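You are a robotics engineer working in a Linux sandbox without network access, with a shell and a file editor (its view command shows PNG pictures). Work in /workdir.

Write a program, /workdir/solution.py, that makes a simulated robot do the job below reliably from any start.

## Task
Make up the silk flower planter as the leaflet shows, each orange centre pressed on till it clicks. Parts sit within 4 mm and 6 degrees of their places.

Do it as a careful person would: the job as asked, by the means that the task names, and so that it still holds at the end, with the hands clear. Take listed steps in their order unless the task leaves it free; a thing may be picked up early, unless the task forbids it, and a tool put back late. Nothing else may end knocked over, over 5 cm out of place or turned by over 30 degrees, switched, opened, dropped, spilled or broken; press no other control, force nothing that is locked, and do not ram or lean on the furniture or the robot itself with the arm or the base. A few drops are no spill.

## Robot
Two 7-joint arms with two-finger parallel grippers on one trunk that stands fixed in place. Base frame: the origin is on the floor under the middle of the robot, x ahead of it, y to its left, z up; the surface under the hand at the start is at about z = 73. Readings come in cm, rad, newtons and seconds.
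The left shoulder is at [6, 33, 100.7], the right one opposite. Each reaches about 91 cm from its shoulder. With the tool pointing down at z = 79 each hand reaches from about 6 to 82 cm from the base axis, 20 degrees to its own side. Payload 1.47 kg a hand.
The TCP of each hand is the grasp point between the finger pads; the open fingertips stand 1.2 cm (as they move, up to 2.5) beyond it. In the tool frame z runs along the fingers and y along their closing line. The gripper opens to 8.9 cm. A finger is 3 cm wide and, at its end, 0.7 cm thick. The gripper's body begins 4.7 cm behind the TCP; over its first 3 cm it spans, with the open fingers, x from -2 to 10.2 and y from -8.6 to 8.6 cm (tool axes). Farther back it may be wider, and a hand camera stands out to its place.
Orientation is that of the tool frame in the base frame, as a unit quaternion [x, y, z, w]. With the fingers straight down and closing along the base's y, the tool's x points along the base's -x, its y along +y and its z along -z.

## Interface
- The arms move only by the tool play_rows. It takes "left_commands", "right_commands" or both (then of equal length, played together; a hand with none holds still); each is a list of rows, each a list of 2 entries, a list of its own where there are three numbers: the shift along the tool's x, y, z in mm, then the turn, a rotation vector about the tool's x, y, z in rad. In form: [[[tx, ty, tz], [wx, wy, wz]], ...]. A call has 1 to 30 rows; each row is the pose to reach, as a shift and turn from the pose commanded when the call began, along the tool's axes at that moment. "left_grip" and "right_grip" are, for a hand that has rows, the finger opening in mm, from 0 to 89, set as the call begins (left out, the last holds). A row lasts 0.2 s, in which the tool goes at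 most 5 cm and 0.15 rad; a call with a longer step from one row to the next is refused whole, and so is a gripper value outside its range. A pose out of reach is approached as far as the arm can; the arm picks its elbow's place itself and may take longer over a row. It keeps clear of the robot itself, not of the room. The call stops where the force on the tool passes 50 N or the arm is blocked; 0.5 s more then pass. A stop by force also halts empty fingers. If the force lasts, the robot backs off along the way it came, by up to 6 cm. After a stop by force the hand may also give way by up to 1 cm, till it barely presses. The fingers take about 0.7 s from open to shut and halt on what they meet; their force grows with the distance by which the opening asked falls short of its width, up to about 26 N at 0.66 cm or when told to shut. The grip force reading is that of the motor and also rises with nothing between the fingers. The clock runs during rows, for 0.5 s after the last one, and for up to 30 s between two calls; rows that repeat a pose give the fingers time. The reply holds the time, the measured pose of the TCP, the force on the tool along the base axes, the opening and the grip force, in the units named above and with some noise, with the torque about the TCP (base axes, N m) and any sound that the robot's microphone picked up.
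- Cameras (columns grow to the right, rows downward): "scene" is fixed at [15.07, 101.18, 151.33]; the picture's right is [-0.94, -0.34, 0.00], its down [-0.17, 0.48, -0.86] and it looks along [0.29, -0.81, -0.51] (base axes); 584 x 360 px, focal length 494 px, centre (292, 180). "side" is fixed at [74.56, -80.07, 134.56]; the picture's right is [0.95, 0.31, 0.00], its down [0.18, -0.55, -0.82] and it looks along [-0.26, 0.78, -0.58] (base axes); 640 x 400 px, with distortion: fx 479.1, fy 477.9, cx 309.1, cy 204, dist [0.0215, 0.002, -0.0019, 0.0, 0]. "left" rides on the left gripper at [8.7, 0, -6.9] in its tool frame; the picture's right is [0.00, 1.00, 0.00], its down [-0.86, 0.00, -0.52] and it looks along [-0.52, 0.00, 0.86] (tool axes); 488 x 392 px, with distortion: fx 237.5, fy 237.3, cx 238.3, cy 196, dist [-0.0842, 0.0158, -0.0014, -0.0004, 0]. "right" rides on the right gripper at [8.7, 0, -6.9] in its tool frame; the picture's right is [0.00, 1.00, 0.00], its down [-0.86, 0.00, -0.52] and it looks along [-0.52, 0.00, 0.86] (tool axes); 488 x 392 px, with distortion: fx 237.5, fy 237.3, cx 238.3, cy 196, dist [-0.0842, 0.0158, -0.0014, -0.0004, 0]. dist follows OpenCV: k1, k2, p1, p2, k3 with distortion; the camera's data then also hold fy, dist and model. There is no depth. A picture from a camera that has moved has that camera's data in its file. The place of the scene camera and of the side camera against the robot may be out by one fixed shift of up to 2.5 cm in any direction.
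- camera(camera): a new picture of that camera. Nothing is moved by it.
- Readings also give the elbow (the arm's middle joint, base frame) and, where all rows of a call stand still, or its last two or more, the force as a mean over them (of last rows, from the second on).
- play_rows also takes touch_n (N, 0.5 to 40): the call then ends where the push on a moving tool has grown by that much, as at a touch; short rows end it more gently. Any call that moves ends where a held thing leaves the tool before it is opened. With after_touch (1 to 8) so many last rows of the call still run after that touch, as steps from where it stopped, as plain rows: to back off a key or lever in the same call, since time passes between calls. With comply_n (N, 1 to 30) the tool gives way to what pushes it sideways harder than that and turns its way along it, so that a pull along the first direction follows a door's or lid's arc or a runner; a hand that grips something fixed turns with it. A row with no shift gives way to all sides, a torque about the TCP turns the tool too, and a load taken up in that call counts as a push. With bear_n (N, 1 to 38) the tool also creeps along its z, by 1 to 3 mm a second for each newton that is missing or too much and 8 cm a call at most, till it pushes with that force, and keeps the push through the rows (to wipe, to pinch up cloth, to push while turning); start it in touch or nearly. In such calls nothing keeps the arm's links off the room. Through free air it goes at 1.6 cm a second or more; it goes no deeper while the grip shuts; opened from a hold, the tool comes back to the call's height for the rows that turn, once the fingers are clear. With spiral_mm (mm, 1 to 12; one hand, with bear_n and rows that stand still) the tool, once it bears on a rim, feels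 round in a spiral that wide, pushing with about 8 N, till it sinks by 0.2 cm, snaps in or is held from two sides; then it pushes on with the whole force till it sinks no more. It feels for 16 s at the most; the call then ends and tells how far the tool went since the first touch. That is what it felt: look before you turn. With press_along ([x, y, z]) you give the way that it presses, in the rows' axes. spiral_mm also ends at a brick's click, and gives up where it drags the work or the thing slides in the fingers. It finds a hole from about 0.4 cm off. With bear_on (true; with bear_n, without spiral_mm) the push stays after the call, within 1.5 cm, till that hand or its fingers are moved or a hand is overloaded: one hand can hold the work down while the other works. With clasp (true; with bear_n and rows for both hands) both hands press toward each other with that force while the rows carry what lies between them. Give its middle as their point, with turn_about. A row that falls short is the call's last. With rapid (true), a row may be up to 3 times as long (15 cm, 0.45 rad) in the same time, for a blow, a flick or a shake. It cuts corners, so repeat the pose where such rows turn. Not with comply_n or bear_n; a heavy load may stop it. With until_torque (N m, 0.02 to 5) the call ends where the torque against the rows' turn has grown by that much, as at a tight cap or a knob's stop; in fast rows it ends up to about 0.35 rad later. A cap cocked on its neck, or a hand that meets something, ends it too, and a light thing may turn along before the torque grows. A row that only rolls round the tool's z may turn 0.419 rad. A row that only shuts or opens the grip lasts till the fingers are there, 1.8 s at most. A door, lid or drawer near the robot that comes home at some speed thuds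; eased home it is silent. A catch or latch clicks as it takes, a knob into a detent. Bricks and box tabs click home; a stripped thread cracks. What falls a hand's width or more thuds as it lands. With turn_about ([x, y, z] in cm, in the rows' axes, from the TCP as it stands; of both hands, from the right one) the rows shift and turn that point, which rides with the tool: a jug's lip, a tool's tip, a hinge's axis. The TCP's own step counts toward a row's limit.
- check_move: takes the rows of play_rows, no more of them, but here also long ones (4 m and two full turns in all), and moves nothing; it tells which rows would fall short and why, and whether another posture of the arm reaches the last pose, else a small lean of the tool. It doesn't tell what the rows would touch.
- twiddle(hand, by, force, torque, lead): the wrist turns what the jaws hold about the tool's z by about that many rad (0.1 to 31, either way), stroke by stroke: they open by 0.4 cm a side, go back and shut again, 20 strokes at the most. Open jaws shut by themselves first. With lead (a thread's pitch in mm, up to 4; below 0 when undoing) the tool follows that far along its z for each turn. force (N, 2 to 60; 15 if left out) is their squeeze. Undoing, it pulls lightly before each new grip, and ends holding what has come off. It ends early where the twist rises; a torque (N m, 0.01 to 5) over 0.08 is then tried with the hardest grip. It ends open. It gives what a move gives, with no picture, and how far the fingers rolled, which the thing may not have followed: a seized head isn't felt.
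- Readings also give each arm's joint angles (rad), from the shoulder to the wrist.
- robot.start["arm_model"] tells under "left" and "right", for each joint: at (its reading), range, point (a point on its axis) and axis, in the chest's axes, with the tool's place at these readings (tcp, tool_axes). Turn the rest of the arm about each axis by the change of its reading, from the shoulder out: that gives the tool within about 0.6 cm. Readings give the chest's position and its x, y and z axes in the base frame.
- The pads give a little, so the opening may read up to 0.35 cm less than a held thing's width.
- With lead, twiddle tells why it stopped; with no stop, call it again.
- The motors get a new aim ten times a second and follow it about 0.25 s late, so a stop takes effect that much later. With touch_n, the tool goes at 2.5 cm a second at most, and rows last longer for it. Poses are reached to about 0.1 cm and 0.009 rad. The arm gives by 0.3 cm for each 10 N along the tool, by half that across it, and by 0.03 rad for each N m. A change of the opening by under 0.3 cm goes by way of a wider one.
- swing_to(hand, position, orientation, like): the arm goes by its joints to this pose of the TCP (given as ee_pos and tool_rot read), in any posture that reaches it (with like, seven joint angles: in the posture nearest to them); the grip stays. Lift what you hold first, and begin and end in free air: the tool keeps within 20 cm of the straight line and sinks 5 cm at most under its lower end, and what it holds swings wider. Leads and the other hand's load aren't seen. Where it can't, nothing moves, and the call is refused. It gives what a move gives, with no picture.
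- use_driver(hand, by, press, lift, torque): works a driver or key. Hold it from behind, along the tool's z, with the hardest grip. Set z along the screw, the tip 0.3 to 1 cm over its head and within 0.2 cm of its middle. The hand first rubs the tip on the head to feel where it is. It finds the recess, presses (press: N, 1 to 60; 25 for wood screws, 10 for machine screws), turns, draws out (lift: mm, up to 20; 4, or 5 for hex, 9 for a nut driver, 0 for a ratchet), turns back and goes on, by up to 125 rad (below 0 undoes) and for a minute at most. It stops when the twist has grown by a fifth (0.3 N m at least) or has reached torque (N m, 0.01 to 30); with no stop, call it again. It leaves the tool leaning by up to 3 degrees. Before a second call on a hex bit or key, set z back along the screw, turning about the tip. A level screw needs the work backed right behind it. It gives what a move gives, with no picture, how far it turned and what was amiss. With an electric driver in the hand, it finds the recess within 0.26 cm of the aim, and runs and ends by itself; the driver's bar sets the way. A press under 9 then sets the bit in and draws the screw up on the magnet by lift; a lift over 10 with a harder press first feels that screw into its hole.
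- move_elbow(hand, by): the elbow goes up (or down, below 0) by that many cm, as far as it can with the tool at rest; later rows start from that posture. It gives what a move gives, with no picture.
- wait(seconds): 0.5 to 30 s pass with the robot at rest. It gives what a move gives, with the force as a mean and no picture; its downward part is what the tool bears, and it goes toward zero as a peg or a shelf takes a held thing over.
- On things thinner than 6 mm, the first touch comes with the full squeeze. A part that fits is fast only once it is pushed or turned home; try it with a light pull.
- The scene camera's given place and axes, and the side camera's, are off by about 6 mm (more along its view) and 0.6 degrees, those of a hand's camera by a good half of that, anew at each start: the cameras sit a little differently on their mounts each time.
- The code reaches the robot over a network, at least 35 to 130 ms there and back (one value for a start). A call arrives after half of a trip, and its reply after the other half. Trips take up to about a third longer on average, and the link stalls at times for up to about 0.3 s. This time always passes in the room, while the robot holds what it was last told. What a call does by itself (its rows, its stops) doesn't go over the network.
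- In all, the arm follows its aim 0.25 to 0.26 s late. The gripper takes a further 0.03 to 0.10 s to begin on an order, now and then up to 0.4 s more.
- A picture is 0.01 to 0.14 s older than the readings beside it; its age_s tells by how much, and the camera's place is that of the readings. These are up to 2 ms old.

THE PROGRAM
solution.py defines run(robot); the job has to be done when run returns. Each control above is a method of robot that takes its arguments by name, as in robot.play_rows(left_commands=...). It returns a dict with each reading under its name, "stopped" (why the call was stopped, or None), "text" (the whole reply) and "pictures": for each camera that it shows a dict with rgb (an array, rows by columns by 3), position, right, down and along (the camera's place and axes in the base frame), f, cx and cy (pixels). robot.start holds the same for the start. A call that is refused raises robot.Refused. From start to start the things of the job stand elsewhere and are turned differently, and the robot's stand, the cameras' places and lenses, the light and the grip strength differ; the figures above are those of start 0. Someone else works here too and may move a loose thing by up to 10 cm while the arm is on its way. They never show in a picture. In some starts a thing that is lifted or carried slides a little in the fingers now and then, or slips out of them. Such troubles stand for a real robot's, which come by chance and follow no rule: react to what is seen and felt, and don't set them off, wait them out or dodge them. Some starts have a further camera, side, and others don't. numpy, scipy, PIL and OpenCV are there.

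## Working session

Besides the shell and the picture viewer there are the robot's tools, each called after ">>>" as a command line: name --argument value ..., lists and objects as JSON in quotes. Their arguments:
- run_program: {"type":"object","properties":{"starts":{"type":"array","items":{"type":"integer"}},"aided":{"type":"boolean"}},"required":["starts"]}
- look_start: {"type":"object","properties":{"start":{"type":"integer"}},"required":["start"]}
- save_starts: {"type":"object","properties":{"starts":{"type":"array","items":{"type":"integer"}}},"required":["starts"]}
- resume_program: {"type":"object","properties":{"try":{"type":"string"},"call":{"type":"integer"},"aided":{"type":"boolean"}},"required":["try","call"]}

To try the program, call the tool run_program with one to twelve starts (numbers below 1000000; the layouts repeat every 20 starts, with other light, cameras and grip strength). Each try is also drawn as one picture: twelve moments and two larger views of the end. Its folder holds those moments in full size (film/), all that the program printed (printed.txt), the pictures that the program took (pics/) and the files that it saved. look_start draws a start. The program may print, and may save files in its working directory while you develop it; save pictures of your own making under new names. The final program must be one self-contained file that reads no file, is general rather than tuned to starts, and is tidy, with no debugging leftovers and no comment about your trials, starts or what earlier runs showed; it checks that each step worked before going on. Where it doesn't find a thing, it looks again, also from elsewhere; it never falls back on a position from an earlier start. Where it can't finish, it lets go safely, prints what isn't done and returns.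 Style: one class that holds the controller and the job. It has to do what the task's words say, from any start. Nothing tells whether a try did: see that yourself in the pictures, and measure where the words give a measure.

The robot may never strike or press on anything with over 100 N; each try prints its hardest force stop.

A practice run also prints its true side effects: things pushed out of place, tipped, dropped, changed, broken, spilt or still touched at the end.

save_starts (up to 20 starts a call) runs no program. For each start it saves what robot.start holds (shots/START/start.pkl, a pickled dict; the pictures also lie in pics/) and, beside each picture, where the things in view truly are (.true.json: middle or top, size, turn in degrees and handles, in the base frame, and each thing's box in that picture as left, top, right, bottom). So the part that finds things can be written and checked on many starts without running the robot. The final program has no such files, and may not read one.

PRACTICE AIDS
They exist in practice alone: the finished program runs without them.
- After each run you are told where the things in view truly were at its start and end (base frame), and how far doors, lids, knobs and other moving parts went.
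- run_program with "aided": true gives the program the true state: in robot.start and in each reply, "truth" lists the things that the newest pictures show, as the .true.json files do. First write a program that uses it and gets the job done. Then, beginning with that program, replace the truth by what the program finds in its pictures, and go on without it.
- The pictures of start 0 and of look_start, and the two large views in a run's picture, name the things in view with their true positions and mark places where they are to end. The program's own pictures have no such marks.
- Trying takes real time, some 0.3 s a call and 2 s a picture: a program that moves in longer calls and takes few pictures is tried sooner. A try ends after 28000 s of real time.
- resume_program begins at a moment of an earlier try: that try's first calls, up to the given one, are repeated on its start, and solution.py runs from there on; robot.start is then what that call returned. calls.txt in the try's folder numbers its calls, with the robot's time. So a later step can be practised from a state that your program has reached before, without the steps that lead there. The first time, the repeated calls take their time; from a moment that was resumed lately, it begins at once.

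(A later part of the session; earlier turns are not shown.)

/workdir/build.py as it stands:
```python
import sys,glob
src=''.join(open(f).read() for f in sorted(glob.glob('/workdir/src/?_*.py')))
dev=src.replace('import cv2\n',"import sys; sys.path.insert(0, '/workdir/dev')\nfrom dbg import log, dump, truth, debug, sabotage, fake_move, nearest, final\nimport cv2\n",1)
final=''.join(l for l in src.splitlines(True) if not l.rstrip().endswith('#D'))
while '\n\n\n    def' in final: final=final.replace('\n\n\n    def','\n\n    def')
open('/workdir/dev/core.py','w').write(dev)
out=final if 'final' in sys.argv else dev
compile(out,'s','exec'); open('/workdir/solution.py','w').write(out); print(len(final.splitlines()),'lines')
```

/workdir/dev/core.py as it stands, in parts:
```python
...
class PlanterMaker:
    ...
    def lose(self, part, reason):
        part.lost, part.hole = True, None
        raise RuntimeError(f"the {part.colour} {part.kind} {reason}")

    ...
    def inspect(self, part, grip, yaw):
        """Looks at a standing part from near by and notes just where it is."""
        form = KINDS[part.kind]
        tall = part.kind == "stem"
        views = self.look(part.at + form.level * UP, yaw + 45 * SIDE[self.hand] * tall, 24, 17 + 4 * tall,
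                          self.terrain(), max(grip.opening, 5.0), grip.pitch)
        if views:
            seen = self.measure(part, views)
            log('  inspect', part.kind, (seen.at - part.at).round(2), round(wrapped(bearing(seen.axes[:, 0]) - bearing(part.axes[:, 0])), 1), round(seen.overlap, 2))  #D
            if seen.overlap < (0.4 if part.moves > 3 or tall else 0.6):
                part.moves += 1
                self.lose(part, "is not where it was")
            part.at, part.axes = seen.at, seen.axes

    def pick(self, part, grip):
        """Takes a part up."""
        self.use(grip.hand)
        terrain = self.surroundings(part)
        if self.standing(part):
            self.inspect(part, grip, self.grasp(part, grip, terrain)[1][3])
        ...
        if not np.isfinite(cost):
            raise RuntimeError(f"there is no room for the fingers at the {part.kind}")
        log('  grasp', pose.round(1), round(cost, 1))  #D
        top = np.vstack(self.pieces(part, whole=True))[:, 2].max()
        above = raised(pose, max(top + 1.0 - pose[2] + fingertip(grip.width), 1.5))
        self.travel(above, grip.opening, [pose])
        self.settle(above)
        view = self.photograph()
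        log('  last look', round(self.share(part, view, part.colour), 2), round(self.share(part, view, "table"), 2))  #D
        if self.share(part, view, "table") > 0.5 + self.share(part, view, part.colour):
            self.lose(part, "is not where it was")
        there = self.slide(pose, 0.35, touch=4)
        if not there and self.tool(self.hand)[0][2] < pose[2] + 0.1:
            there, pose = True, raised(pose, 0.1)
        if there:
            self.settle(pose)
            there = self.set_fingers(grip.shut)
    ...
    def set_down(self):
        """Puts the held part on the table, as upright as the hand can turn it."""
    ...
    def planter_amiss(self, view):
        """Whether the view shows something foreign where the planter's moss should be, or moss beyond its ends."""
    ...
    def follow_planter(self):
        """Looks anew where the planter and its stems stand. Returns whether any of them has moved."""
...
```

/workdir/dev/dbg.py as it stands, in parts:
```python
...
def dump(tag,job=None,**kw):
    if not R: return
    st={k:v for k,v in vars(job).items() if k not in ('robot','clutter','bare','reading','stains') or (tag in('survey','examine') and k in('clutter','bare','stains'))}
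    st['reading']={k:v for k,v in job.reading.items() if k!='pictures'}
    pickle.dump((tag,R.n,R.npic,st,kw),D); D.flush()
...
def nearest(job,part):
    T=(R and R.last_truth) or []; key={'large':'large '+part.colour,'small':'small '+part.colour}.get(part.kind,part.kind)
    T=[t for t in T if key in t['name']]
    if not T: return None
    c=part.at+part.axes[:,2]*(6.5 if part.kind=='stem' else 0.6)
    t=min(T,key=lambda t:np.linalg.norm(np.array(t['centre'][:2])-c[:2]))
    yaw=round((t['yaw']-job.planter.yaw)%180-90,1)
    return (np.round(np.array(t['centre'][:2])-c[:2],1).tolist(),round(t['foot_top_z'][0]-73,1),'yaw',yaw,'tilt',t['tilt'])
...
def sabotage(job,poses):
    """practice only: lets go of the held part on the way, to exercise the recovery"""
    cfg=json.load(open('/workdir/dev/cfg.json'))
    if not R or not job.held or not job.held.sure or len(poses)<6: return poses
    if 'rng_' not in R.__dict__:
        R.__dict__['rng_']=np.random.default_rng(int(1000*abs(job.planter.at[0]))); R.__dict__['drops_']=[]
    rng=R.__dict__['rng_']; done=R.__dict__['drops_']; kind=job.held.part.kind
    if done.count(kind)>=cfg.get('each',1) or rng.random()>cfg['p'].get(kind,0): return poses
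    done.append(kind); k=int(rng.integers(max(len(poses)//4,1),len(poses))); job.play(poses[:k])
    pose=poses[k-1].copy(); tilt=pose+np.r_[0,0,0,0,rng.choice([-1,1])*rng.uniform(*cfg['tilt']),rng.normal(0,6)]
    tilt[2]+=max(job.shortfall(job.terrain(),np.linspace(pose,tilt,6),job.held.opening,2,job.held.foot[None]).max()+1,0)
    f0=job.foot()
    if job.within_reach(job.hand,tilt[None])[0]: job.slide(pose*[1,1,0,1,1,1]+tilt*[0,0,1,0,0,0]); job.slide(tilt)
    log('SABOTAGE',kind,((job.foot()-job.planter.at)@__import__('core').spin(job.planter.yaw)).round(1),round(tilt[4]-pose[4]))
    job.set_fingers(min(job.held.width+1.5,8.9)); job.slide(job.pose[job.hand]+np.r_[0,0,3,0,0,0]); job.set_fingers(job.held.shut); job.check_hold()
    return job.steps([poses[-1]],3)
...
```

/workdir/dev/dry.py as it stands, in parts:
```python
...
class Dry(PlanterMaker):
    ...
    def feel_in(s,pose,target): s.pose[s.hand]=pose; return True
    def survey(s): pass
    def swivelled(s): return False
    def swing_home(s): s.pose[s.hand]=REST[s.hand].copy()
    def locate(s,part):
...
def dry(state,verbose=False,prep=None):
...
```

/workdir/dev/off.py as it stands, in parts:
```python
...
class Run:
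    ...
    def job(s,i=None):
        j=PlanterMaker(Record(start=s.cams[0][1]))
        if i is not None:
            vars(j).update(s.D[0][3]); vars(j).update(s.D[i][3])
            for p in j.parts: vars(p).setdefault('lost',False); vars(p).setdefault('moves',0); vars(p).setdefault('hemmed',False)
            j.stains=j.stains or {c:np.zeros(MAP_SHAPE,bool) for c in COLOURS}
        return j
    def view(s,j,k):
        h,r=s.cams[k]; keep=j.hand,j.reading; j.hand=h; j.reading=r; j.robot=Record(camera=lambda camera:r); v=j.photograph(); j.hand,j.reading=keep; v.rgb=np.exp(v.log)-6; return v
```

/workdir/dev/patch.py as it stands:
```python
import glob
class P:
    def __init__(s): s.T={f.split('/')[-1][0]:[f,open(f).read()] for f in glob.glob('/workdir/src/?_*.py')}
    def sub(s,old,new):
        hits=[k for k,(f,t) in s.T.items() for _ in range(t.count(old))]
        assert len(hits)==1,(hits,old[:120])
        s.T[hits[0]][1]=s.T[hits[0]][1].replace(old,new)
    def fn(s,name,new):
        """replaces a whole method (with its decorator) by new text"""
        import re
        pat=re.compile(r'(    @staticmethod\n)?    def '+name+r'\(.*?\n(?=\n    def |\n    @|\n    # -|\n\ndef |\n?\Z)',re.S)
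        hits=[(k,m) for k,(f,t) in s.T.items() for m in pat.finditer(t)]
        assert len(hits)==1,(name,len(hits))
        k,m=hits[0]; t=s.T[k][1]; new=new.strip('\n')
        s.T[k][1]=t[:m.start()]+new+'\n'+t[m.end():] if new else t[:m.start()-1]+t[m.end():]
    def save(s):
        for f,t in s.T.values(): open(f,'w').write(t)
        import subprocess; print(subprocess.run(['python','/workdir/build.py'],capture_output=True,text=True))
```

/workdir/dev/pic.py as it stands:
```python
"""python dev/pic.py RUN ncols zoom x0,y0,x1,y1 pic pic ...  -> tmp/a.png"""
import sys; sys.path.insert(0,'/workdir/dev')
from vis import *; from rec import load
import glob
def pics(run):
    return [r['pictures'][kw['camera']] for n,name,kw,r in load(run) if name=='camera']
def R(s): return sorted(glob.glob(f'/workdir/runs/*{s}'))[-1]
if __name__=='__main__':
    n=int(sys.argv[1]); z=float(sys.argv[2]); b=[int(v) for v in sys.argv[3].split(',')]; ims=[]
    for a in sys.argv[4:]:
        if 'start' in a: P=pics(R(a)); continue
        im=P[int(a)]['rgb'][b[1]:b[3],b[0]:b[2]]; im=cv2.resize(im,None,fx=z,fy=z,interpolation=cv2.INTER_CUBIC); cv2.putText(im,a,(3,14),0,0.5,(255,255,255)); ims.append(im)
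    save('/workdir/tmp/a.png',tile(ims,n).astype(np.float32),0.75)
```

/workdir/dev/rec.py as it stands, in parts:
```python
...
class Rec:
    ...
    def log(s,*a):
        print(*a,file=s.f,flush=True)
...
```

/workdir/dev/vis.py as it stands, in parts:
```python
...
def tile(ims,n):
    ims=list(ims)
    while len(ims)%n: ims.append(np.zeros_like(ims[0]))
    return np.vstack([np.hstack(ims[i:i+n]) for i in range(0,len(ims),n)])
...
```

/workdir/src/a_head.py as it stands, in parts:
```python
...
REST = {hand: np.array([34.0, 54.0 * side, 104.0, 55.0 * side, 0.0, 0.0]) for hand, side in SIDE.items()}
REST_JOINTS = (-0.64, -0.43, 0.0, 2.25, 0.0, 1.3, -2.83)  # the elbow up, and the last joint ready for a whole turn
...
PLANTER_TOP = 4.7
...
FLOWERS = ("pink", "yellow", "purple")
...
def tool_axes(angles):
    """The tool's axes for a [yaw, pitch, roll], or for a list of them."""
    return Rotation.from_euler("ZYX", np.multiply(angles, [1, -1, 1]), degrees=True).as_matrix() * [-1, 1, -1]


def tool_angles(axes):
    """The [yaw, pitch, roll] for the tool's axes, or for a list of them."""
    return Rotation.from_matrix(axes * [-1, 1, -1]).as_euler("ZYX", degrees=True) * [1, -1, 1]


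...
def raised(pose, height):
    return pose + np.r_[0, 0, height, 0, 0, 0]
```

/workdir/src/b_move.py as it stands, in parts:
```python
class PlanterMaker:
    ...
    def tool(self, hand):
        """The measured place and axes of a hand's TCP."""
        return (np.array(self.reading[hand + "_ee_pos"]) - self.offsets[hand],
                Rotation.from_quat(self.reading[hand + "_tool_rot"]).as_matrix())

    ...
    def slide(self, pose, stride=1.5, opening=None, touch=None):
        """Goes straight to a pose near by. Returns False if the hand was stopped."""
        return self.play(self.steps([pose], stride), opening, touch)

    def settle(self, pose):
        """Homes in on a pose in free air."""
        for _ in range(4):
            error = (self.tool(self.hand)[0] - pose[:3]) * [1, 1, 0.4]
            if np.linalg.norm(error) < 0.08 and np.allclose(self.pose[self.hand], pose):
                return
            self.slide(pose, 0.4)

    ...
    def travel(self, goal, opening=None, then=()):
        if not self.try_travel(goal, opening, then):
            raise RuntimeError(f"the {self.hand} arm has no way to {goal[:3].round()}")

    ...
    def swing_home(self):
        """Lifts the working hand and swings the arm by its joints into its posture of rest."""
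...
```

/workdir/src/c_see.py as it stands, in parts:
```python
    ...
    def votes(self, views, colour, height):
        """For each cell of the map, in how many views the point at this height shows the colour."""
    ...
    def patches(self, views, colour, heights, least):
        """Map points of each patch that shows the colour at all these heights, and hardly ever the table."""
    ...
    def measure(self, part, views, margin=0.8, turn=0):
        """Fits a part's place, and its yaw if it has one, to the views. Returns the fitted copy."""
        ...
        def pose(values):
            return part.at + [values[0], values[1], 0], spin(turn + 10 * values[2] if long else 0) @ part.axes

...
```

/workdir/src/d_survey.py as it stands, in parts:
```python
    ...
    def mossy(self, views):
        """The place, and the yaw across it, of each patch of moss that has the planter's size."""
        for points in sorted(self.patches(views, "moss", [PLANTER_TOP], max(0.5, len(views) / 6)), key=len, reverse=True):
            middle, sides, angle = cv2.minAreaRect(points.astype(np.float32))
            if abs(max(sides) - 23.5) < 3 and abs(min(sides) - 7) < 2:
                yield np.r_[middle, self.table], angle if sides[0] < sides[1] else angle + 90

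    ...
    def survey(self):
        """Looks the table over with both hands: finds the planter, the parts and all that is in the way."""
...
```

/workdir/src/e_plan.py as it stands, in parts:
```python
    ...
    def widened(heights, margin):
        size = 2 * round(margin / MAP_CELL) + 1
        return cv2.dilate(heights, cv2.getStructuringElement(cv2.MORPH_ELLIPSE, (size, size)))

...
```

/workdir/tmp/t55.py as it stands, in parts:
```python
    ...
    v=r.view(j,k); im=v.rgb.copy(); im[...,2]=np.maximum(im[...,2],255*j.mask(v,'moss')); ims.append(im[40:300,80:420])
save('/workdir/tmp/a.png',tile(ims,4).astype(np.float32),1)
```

```bash
cd /workdir && export OMP_NUM_THREADS=1 OPENBLAS_NUM_THREADS=1 && cat > tmp/p54.py <<'E'
import sys; sys.path.insert(0,'/workdir/dev')
from patch import P
p=P()
p.fn('swing_home','''    def swing_home(self):
        """Lifts the working hand and swings the arm by its joints into its posture of rest, if need be from higher up."""
        hand = self.hand
        at, axes = REST[hand][:3], tool_axes(REST[hand][3:])
        for height in (102, 105, 108, 111):
            if self.pose[hand][2] < height:
                self.slide(raised(self.pose[hand], height - self.pose[hand][2]), 3.0)
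            try:
                self.reading = self.robot.swing_to(hand=hand, position=(at + self.offsets[hand]).tolist(), like=list(REST_JOINTS),
                                                   orientation=Rotation.from_matrix(axes).as_quat().tolist())
            except self.robot.Refused:
                log('  SWING REFUSED')  #D
                continue
            at, axes = self.tool(hand) if self.reading["stopped"] else (at, axes)
            self.pose[hand], self.aim[hand] = np.r_[at, tool_angles(axes)], (at, axes)
            return
        raise RuntimeError(f"the {hand} arm has no way to its rest")
''')
p.sub('''        for stem in (part for part in placed if part.kind == "stem"):
            seen = self.measure(stem, views)
            log('  STEM', (seen.at - stem.at).round(2), round(seen.overlap, 2), nearest(self, seen))  #D
            if seen.overlap > 0.45 and (moved or np.linalg.norm(seen.at - stem.at) > 0.3):
                stem.at, moved = seen.at, True
''','''        for flower in filter(None, map(self.built, FLOWERS)):
            last = max(flower, key=lambda part: part.at[2])
            seen = self.measure(last, views, 2.0)
            shift = seen.at - last.at
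            log('  STEM', last.kind, shift.round(2), round(seen.overlap, 2), nearest(self, seen))  #D
            if seen.overlap > 0.4 and (moved or np.linalg.norm(shift) > 0.3):
                moved = True
                for part in flower:
                    part.at = part.at + shift
''')
p.sub("Looks anew where the planter and its stems stand.","Looks anew where the planter and its flowers stand.")
p.sub('''                if self.held:
                    self.set_down()
                elif lost:''','''                if self.clutter is None:
                    self.survey()
                    dump('survey', job=self)  #D
                elif self.held:
                    self.set_down()
                elif lost:''')
p.sub('''            self.survey()
            dump('survey', job=self)  #D
            while steps:''','''            while steps:''')
p.sub('''3 if "is lost" in str(mishap) else 1''','''3 if str(mishap).endswith("not found") else 1''')
p.sub('''{part.kind} is lost")''','''{part.kind} was not found")''')
p.sub('"not all the parts were found"','"some parts were not found"')
p.sub('''        guess = self.planter

''','''        guess, before = self.planter, self.offsets

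''')
p.sub("(at - self.offsets[hand], axes) for hand","(at + before[hand] - self.offsets[hand], axes) for hand")
p.save()
E
python tmp/p54.py; python dev/lint.py; grep -n "FAKE" runs/026_start1492/log.txt | head -1; awk '/^  #/{c=$1} /FAKE/{print FILENAME, c}' runs/026_start{1448,1492,1537}/log.txt; cat dev/rec.py | head -40
```

```text
CompletedProcess(args=['python', '/workdir/build.py'], returncode=0, stdout='1615 lines\n', stderr='')
undefined self. set() unused methods set()
undefined names set() unused set()
long lines []
551:FAKE [3.4 4.7 0. ] 4.9
runs/026_start1448/log.txt #404
runs/026_start1492/log.txt #507
runs/026_start1537/log.txt #228
"""development only: records calls and pictures"""
import cv2, pickle, time, numpy as np
class Rec:
    def __init__(s, robot):
        s.r=robot; s.start=robot.start; s.Refused=robot.Refused
        s.f=open('log.txt','w'); s.p=open('rec.pkl','wb'); s.n=0; s.t0=time.time(); s.npic=0; s.last_truth=None
    def log(s,*a):
        print(*a,file=s.f,flush=True)
    def __getattr__(s,name):
        fn=getattr(s.r,name)
        def call(**kw):
            r=fn(**kw); s.n+=1
            if name=='camera':
                s.log(f'  #{s.n} pic{s.npic} {kw["camera"]}'); s.npic+=1; s.last_truth=r.get('truth')
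            elif name=='check_move':
                if 'every row' not in r['text']: s.log(f'  #{s.n} check',r['text'][:300])
            else:
                hs=[h for h in('left','right') if h+'_commands' in kw or kw.get('hand')==h]
                for h in hs:
                    o={k:v for k,v in kw.items() if 'commands' not in k}
                    s.log(f'  #{s.n} t{r["time"]:.0f} {name if name!="play_rows" else ""}{h[0]} n{len(kw.get(h+"_commands",[]))}',r[h+'_ee_pos'],'F',r[h+'_ft_force'],'w',r[h+'_grip_width'],o or '',(r['stopped'] or '').replace("the commanded pose now lies on the row's line, as far along as the tool got",'').replace('the force on the tool changed by as much as was asked','touch')[:160],r.get('heard',''))
            o={k:v for k,v in r.items() if k!='text' or name=='check_move'}
            if o.get('pictures'): o['pictures']={k:{**p,'rgb':cv2.imencode('.jpg',p['rgb'],[cv2.IMWRITE_JPEG_QUALITY,99,cv2.IMWRITE_JPEG_SAMPLING_FACTOR,cv2.IMWRITE_JPEG_SAMPLING_FACTOR_444])[1]} for k,p in o['pictures'].items()}
            pickle.dump((s.n,name,kw,o),s.p); s.p.flush()
            return r
        return call
def load(run):
    out=[]
    with open(run+'/rec.pkl','rb') as f:
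        while True:
            try:
                out.append(pickle.load(f))
                for p in (out[-1][3].get('pictures') or {}).values():
                    if p['rgb'].ndim<3: p['rgb']=cv2.imdecode(p['rgb'],1)
            except EOFError: return out
```

```bash
cd /workdir && export OMP_NUM_THREADS=1 OPENBLAS_NUM_THREADS=1 && cat > tmp/t56.py <<'E'
import sys,re; sys.path.insert(0,'/workdir/dev')
from off import *
ims=[]
for nm in ('1304','1448','1471','1492','1516','1537'):
    r=Run('026_start'+nm); txt=open(r.dir+'/log.txt').read()
    pics=[txt[:m.start()].count(' pic') for m in re.finditer('DOUBT',txt)]
    for i,(tag,call,npic,st,kw) in enumerate(r.D):
        if tag=='hover' and npic in pics[:2]:
            j=r.job(i); V=[r.view(j,k) for k in range(npic,npic+3)]; it=iter(V); j.look=lambda *a:[next(it)]
            T=r.cams[npic][1]['truth']; out=[]
            if nm=='1448' and not ims: ims=[v.rgb[40:300,80:420] for v in V]+[np.dstack([80*j.votes(V,'moss',PLANTER_TOP),80*j.votes(V,'table',PLANTER_TOP),0*j.clutter])[100:360,80:420]]
            core.log=lambda *a: out.append(' '.join(map(str,a[:4]))); core.nearest=lambda *a:''
            m=j.follow_planter()
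            err=[min(np.linalg.norm(np.array(t['centre'][:2])-p.at[:2]) for t in T).round(2) for p in j.parts if p.hole and p.kind=='stem']
            print(nm,m,re.sub(' +',' ',';'.join(out)),'ERR',*err)
save('/workdir/tmp/a.png',tile(ims,4).astype(np.float32),1)
E
python tmp/t56.py
```

```text
1304 True  moss [-2.34 -0.68 0. ] -0.5; PLANTER MOVED [-2.3 -0.7 0. ] -0.5; STEM small [-0.31 0.15 0. ] 0.11; STEM small [-1.16 0.35 0. ] 0.07; STEM small [-0.48 -0.05 0. ] 0.04 ERR 0.21 0.22 0.24
1448 False  STEM large [ 6.49 -6.04 0. ] 0.16; STEM large [ 6.07 -7.58 0. ] 0.0; STEM large [2.73 2.01 0. ] 0.34 ERR 5.34 6.86 6.17
1448 True  STEM small [ 4.87 -5.3 0. ] 0.0; STEM large [ 0.93 -2.47 0. ] 0.5; STEM large [4.46 0.65 0. ] 0.0 ERR 0.23 6.86 3.96
1471 True  moss [-6.67 -2.72 0. ] 0.0; PLANTER MOVED [-6.7 -2.7 0. ] 0.0 ERR
1492 True  moss [-3.29 -5.12 0. ] -4.9; PLANTER MOVED [-3.3 -5.1 0. ] -4.9; STEM large [-0.11 0.41 0. ] 0.83; STEM large [-0.02 0.41 0. ] 0.83; STEM large [-0.01 0.44 0. ] 0.81 ERR 0.04 0.02 0.02
1516 True  moss [-1.84 -4.88 0. ] 2.6; PLANTER MOVED [-1.8 -4.9 0. ] 2.6; STEM small [-0.19 0.38 0. ] 0.08; STEM small [-0.23 0.06 0. ] 0.09; STEM small [ 0.04 -0.01 0. ] 0.07 ERR 0.24 0.08 0.12
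1537 True  moss [ 3.49 -1.4 0. ] 4.1; PLANTER MOVED [ 3.5 -1.4 0. ] 4.1; STEM stem [-0.36 0.54 0. ] 0.43; STEM stem [-0.27 -0.12 0. ] 0.57; STEM stem [-0.29 -0.35 0. ] 0.72 ERR 0.33 0.96 0.13
```

View /workdir/tmp/a.png

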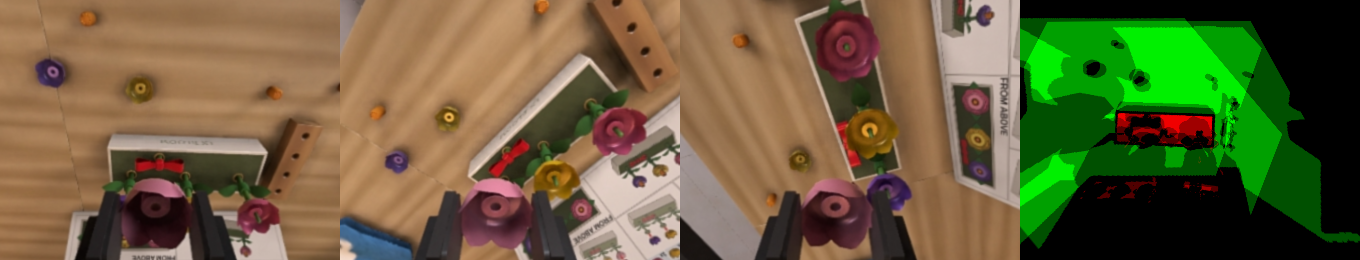

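```bash
cd /workdir && export OMP_NUM_THREADS=1 OPENBLAS_NUM_THREADS=1 && cat > tmp/p55.py <<'E'
import sys; sys.path.insert(0,'/workdir/dev')
from patch import P
p=P()
p.sub('''    def patches(self, views, colour, heights, least):
        """Map points of each patch that shows the colour at all these heights, and hardly ever the table."""''',
'''    def patches(self, views, colour, heights, least, bridge=0.0):
        """Map points of each patch that shows the colour at all these heights, and hardly ever the table."""''')
p.sub('''        labels, count = ndimage.label(showing, np.ones((3, 3)))
        return [np.argwhere(labels == label + 1) *''','''        labels, count = ndimage.label(self.widened(np.uint8(showing), bridge / 2), np.ones((3, 3)))
        return [np.argwhere(showing & (labels == label + 1)) *''')
p.sub('''    def mossy(self, views):
        """The place, and the yaw across it, of each patch of moss that has the planter's size."""
        for points in sorted(self.patches(views, "moss", [PLANTER_TOP], max(0.5, len(views) / 6)), key=len, reverse=True):
''','''    def mossy(self, views):
        """The place, and the yaw across it, of each patch of moss that has the planter's size; broken ones come last."""
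        for points in (points for bridge in (0.0, 1.0, 2.0) for points in sorted(
                self.patches(views, "moss", [PLANTER_TOP], max(0.5, len(views) / 6), bridge), key=len, reverse=True)):
''')
p.save()
E
echo; cat > tmp/p55.py <<'E'
import sys; sys.path.insert(0,'/workdir/dev')
from patch import P
p=P()
p.sub('''    def patches(self, views, colour, heights, least):
        """Map points of each patch that shows the colour at all these heights, and hardly ever the table."""''',
'''    def patches(self, views, colour, heights, least, gap=0.0):
        """Map points of each patch, gaps allowed, that shows the colour at all these heights and hardly ever the table."""''')
p.sub('''        labels, count = ndimage.label(showing, np.ones((3, 3)))
        return [np.argwhere(labels == label + 1) *''','''        labels, count = ndimage.label(self.widened(np.uint8(showing), gap / 2), np.ones((3, 3)))
        return [np.argwhere(showing & (labels == label + 1)) *''')
p.sub("def mossy(self, views):","def mossy(self, views, gap=0.0):")
p.sub("max(0.5, len(views) / 6)), key=len","max(0.5, len(views) / 6), gap), key=len")
p.sub('''        for at, across in self.mossy(views):
            turn =''','''        for at, across in [*self.mossy(views), *self.mossy(views, 1.0), *self.mossy(views, 2.0)][:1]:
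            turn =''')
p.sub('''yaw=self.planter.yaw + turn), True
            break
''','''yaw=self.planter.yaw + turn), True
''')
p.sub('''            last = max(flower, key=lambda part: part.at[2])
            seen = self.measure(last, views, 2.0)
            shift = seen.at - last.at
            log('  STEM', last.kind, shift.round(2), round(seen.overlap, 2), nearest(self, seen))  #D
            if seen.overlap > 0.4 and (moved or np.linalg.norm(shift) > 0.3):
''','''            seen = max((self.measure(part, views) for part in flower), key=lambda seen: seen.overlap)
            shift = (seen.at - flower[0].at) * [1, 1, 0]
            log('  STEM', seen.kind, shift.round(2), round(seen.overlap, 2), nearest(self, seen))  #D
            if seen.overlap > 0.5 and (moved or np.linalg.norm(shift) > 0.3):
''')
p.save()
E
python tmp/p55.py; python dev/lint.py; python tmp/t56.py
```

```text
CompletedProcess(args=['python', '/workdir/build.py'], returncode=0, stdout='1613 lines\n', stderr='')
undefined self. set() unused methods set()
undefined names set() unused set()
long lines []
1304 True  moss [-2.34 -0.68 0. ] -0.5; PLANTER MOVED [-2.3 -0.7 0. ] -0.5; STEM leaf [-0.27 -0.06 -0. ] 0.62; STEM leaf [-0.37 -0.14 -0. ] 0.7; STEM large [-0.2 -0.14 0. ] 0.65 ERR 0.05 0.12 0.05
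1448 True  moss [5.18 4.67 0. ] 2.3; PLANTER MOVED [5.2 4.7 0. ] 2.3; STEM large [-0.31 -0.05 0. ] 0.81; STEM large [-0.26 -0.04 0. ] 0.78; STEM large [ 0.55 -3.07 0. ] 0.18 ERR 0.02 0.28 0.1
1448 True  moss [5.31 4.81 0. ] 2.4; PLANTER MOVED [5.3 4.8 0. ] 2.4; STEM leaf [-0.35 -0.17 -0. ] 0.69; STEM large [-0.34 -0.35 0. ] 0.76; STEM leaf [-0.29 -0.6 -0. ] 0.14 ERR 0.1 0.46 0.12
1471 True  moss [-6.67 -2.72 0. ] 0.0; PLANTER MOVED [-6.7 -2.7 0. ] 0.0 ERR
1492 True  moss [-3.29 -5.12 0. ] -4.9; PLANTER MOVED [-3.3 -5.1 0. ] -4.9; STEM large [-0.12 0.44 0. ] 0.83; STEM large [-0.05 0.41 0. ] 0.83; STEM large [-0.01 0.46 0. ] 0.81 ERR 0.01 0.04 0.04
1516 True  moss [-1.84 -4.88 0. ] 2.6; PLANTER MOVED [-1.8 -4.9 0. ] 2.6; STEM large [0.1 0.22 0. ] 0.62; STEM leaf [-0. 0.29 -0. ] 0.58; STEM large [-0.09 0.26 0. ] 0.64 ERR 0.12 0.1 0.13
1537 True  moss [ 3.49 -1.4 0. ] 4.1; PLANTER MOVED [ 3.5 -1.4 0. ] 4.1; STEM stem [-0.4 0.43 0. ] 0.43; STEM stem [-0.26 -0.11 0. ] 0.56; STEM stem [-0.27 -0.36 0. ] 0.72 ERR 0.35 0.45 0.13
```

```bash
cd /workdir && export OMP_NUM_THREADS=1 OPENBLAS_NUM_THREADS=1 && cat > tmp/p56.py <<'E'
import sys; sys.path.insert(0,'/workdir/dev')
from patch import P
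p=P()
p.sub('''            self.lose(part, "is not where it was")
        there = self.slide(pose, 0.35, touch=4)''','''            self.lose(part, "is not where it was")
        if not any(other.hole for other in self.parts) and self.planter_amiss(view):
            log('  DOUBT AT PICK')  #D
            if self.follow_planter():
                raise RuntimeError("the planter has been moved")
            self.travel(above, grip.opening, [pose])
            self.settle(above)
        there = self.slide(pose, 0.35, touch=4)''')
p.save()
s=open('dev/dry.py').read().replace("    def survey(s): pass\n","    def survey(s): pass\n    def planter_amiss(s,v): return False\n"); open('dev/dry.py','w').write(s)
open('dev/cfg.json','w').write('{"p":{},"each":1,"tilt":[0,25],"move":0}')
E
python tmp/p56.py; python dev/lint.py; cat > tmp/t57.py <<'E'
import sys,re; sys.path.insert(0,'/workdir/dev')
from off import *
n=0
for run in sorted(glob.glob('/workdir/runs/02[0156]*')):
    txt=open(run+'/log.txt').read(); 
    if 'last look' not in txt: continue
    r=Run(run[14:]); j=r.job(0); txt=txt[:txt.find('  ring ')]
    for m in re.finditer('last look',txt):
        k=txt[:m.start()].count(' pic')-1; n+=1
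        if j.planter_amiss(r.view(j,k)): print(run[14:],k,end='; ')
print(n)
E
python tmp/t57.py; rm -rf tmp/src_v7; cp -r src tmp/src_v7; python build.py
```

```text
CompletedProcess(args=['python', '/workdir/build.py'], returncode=0, stdout='1618 lines\n', stderr='')
undefined self. set() unused methods set()
undefined names set() unused set()
long lines []
021_start932 26; 025_start1409 36; 026_start1471 52; 69
1618 lines
```

```bash
cd /workdir && cat dev/cfg.json && python build.py && python dev/lint.py && wc -l solution.py && ls runs | tail -5 && diff -rq src tmp/src_v7
```

```text
{"p":{},"each":1,"tilt":[0,25],"move":0}1618 lines
undefined self. set() unused methods set()
undefined names set() unused set()
long lines []
1657 solution.py
026_start1448
026_start1471
026_start1492
026_start1516
026_start1537
```

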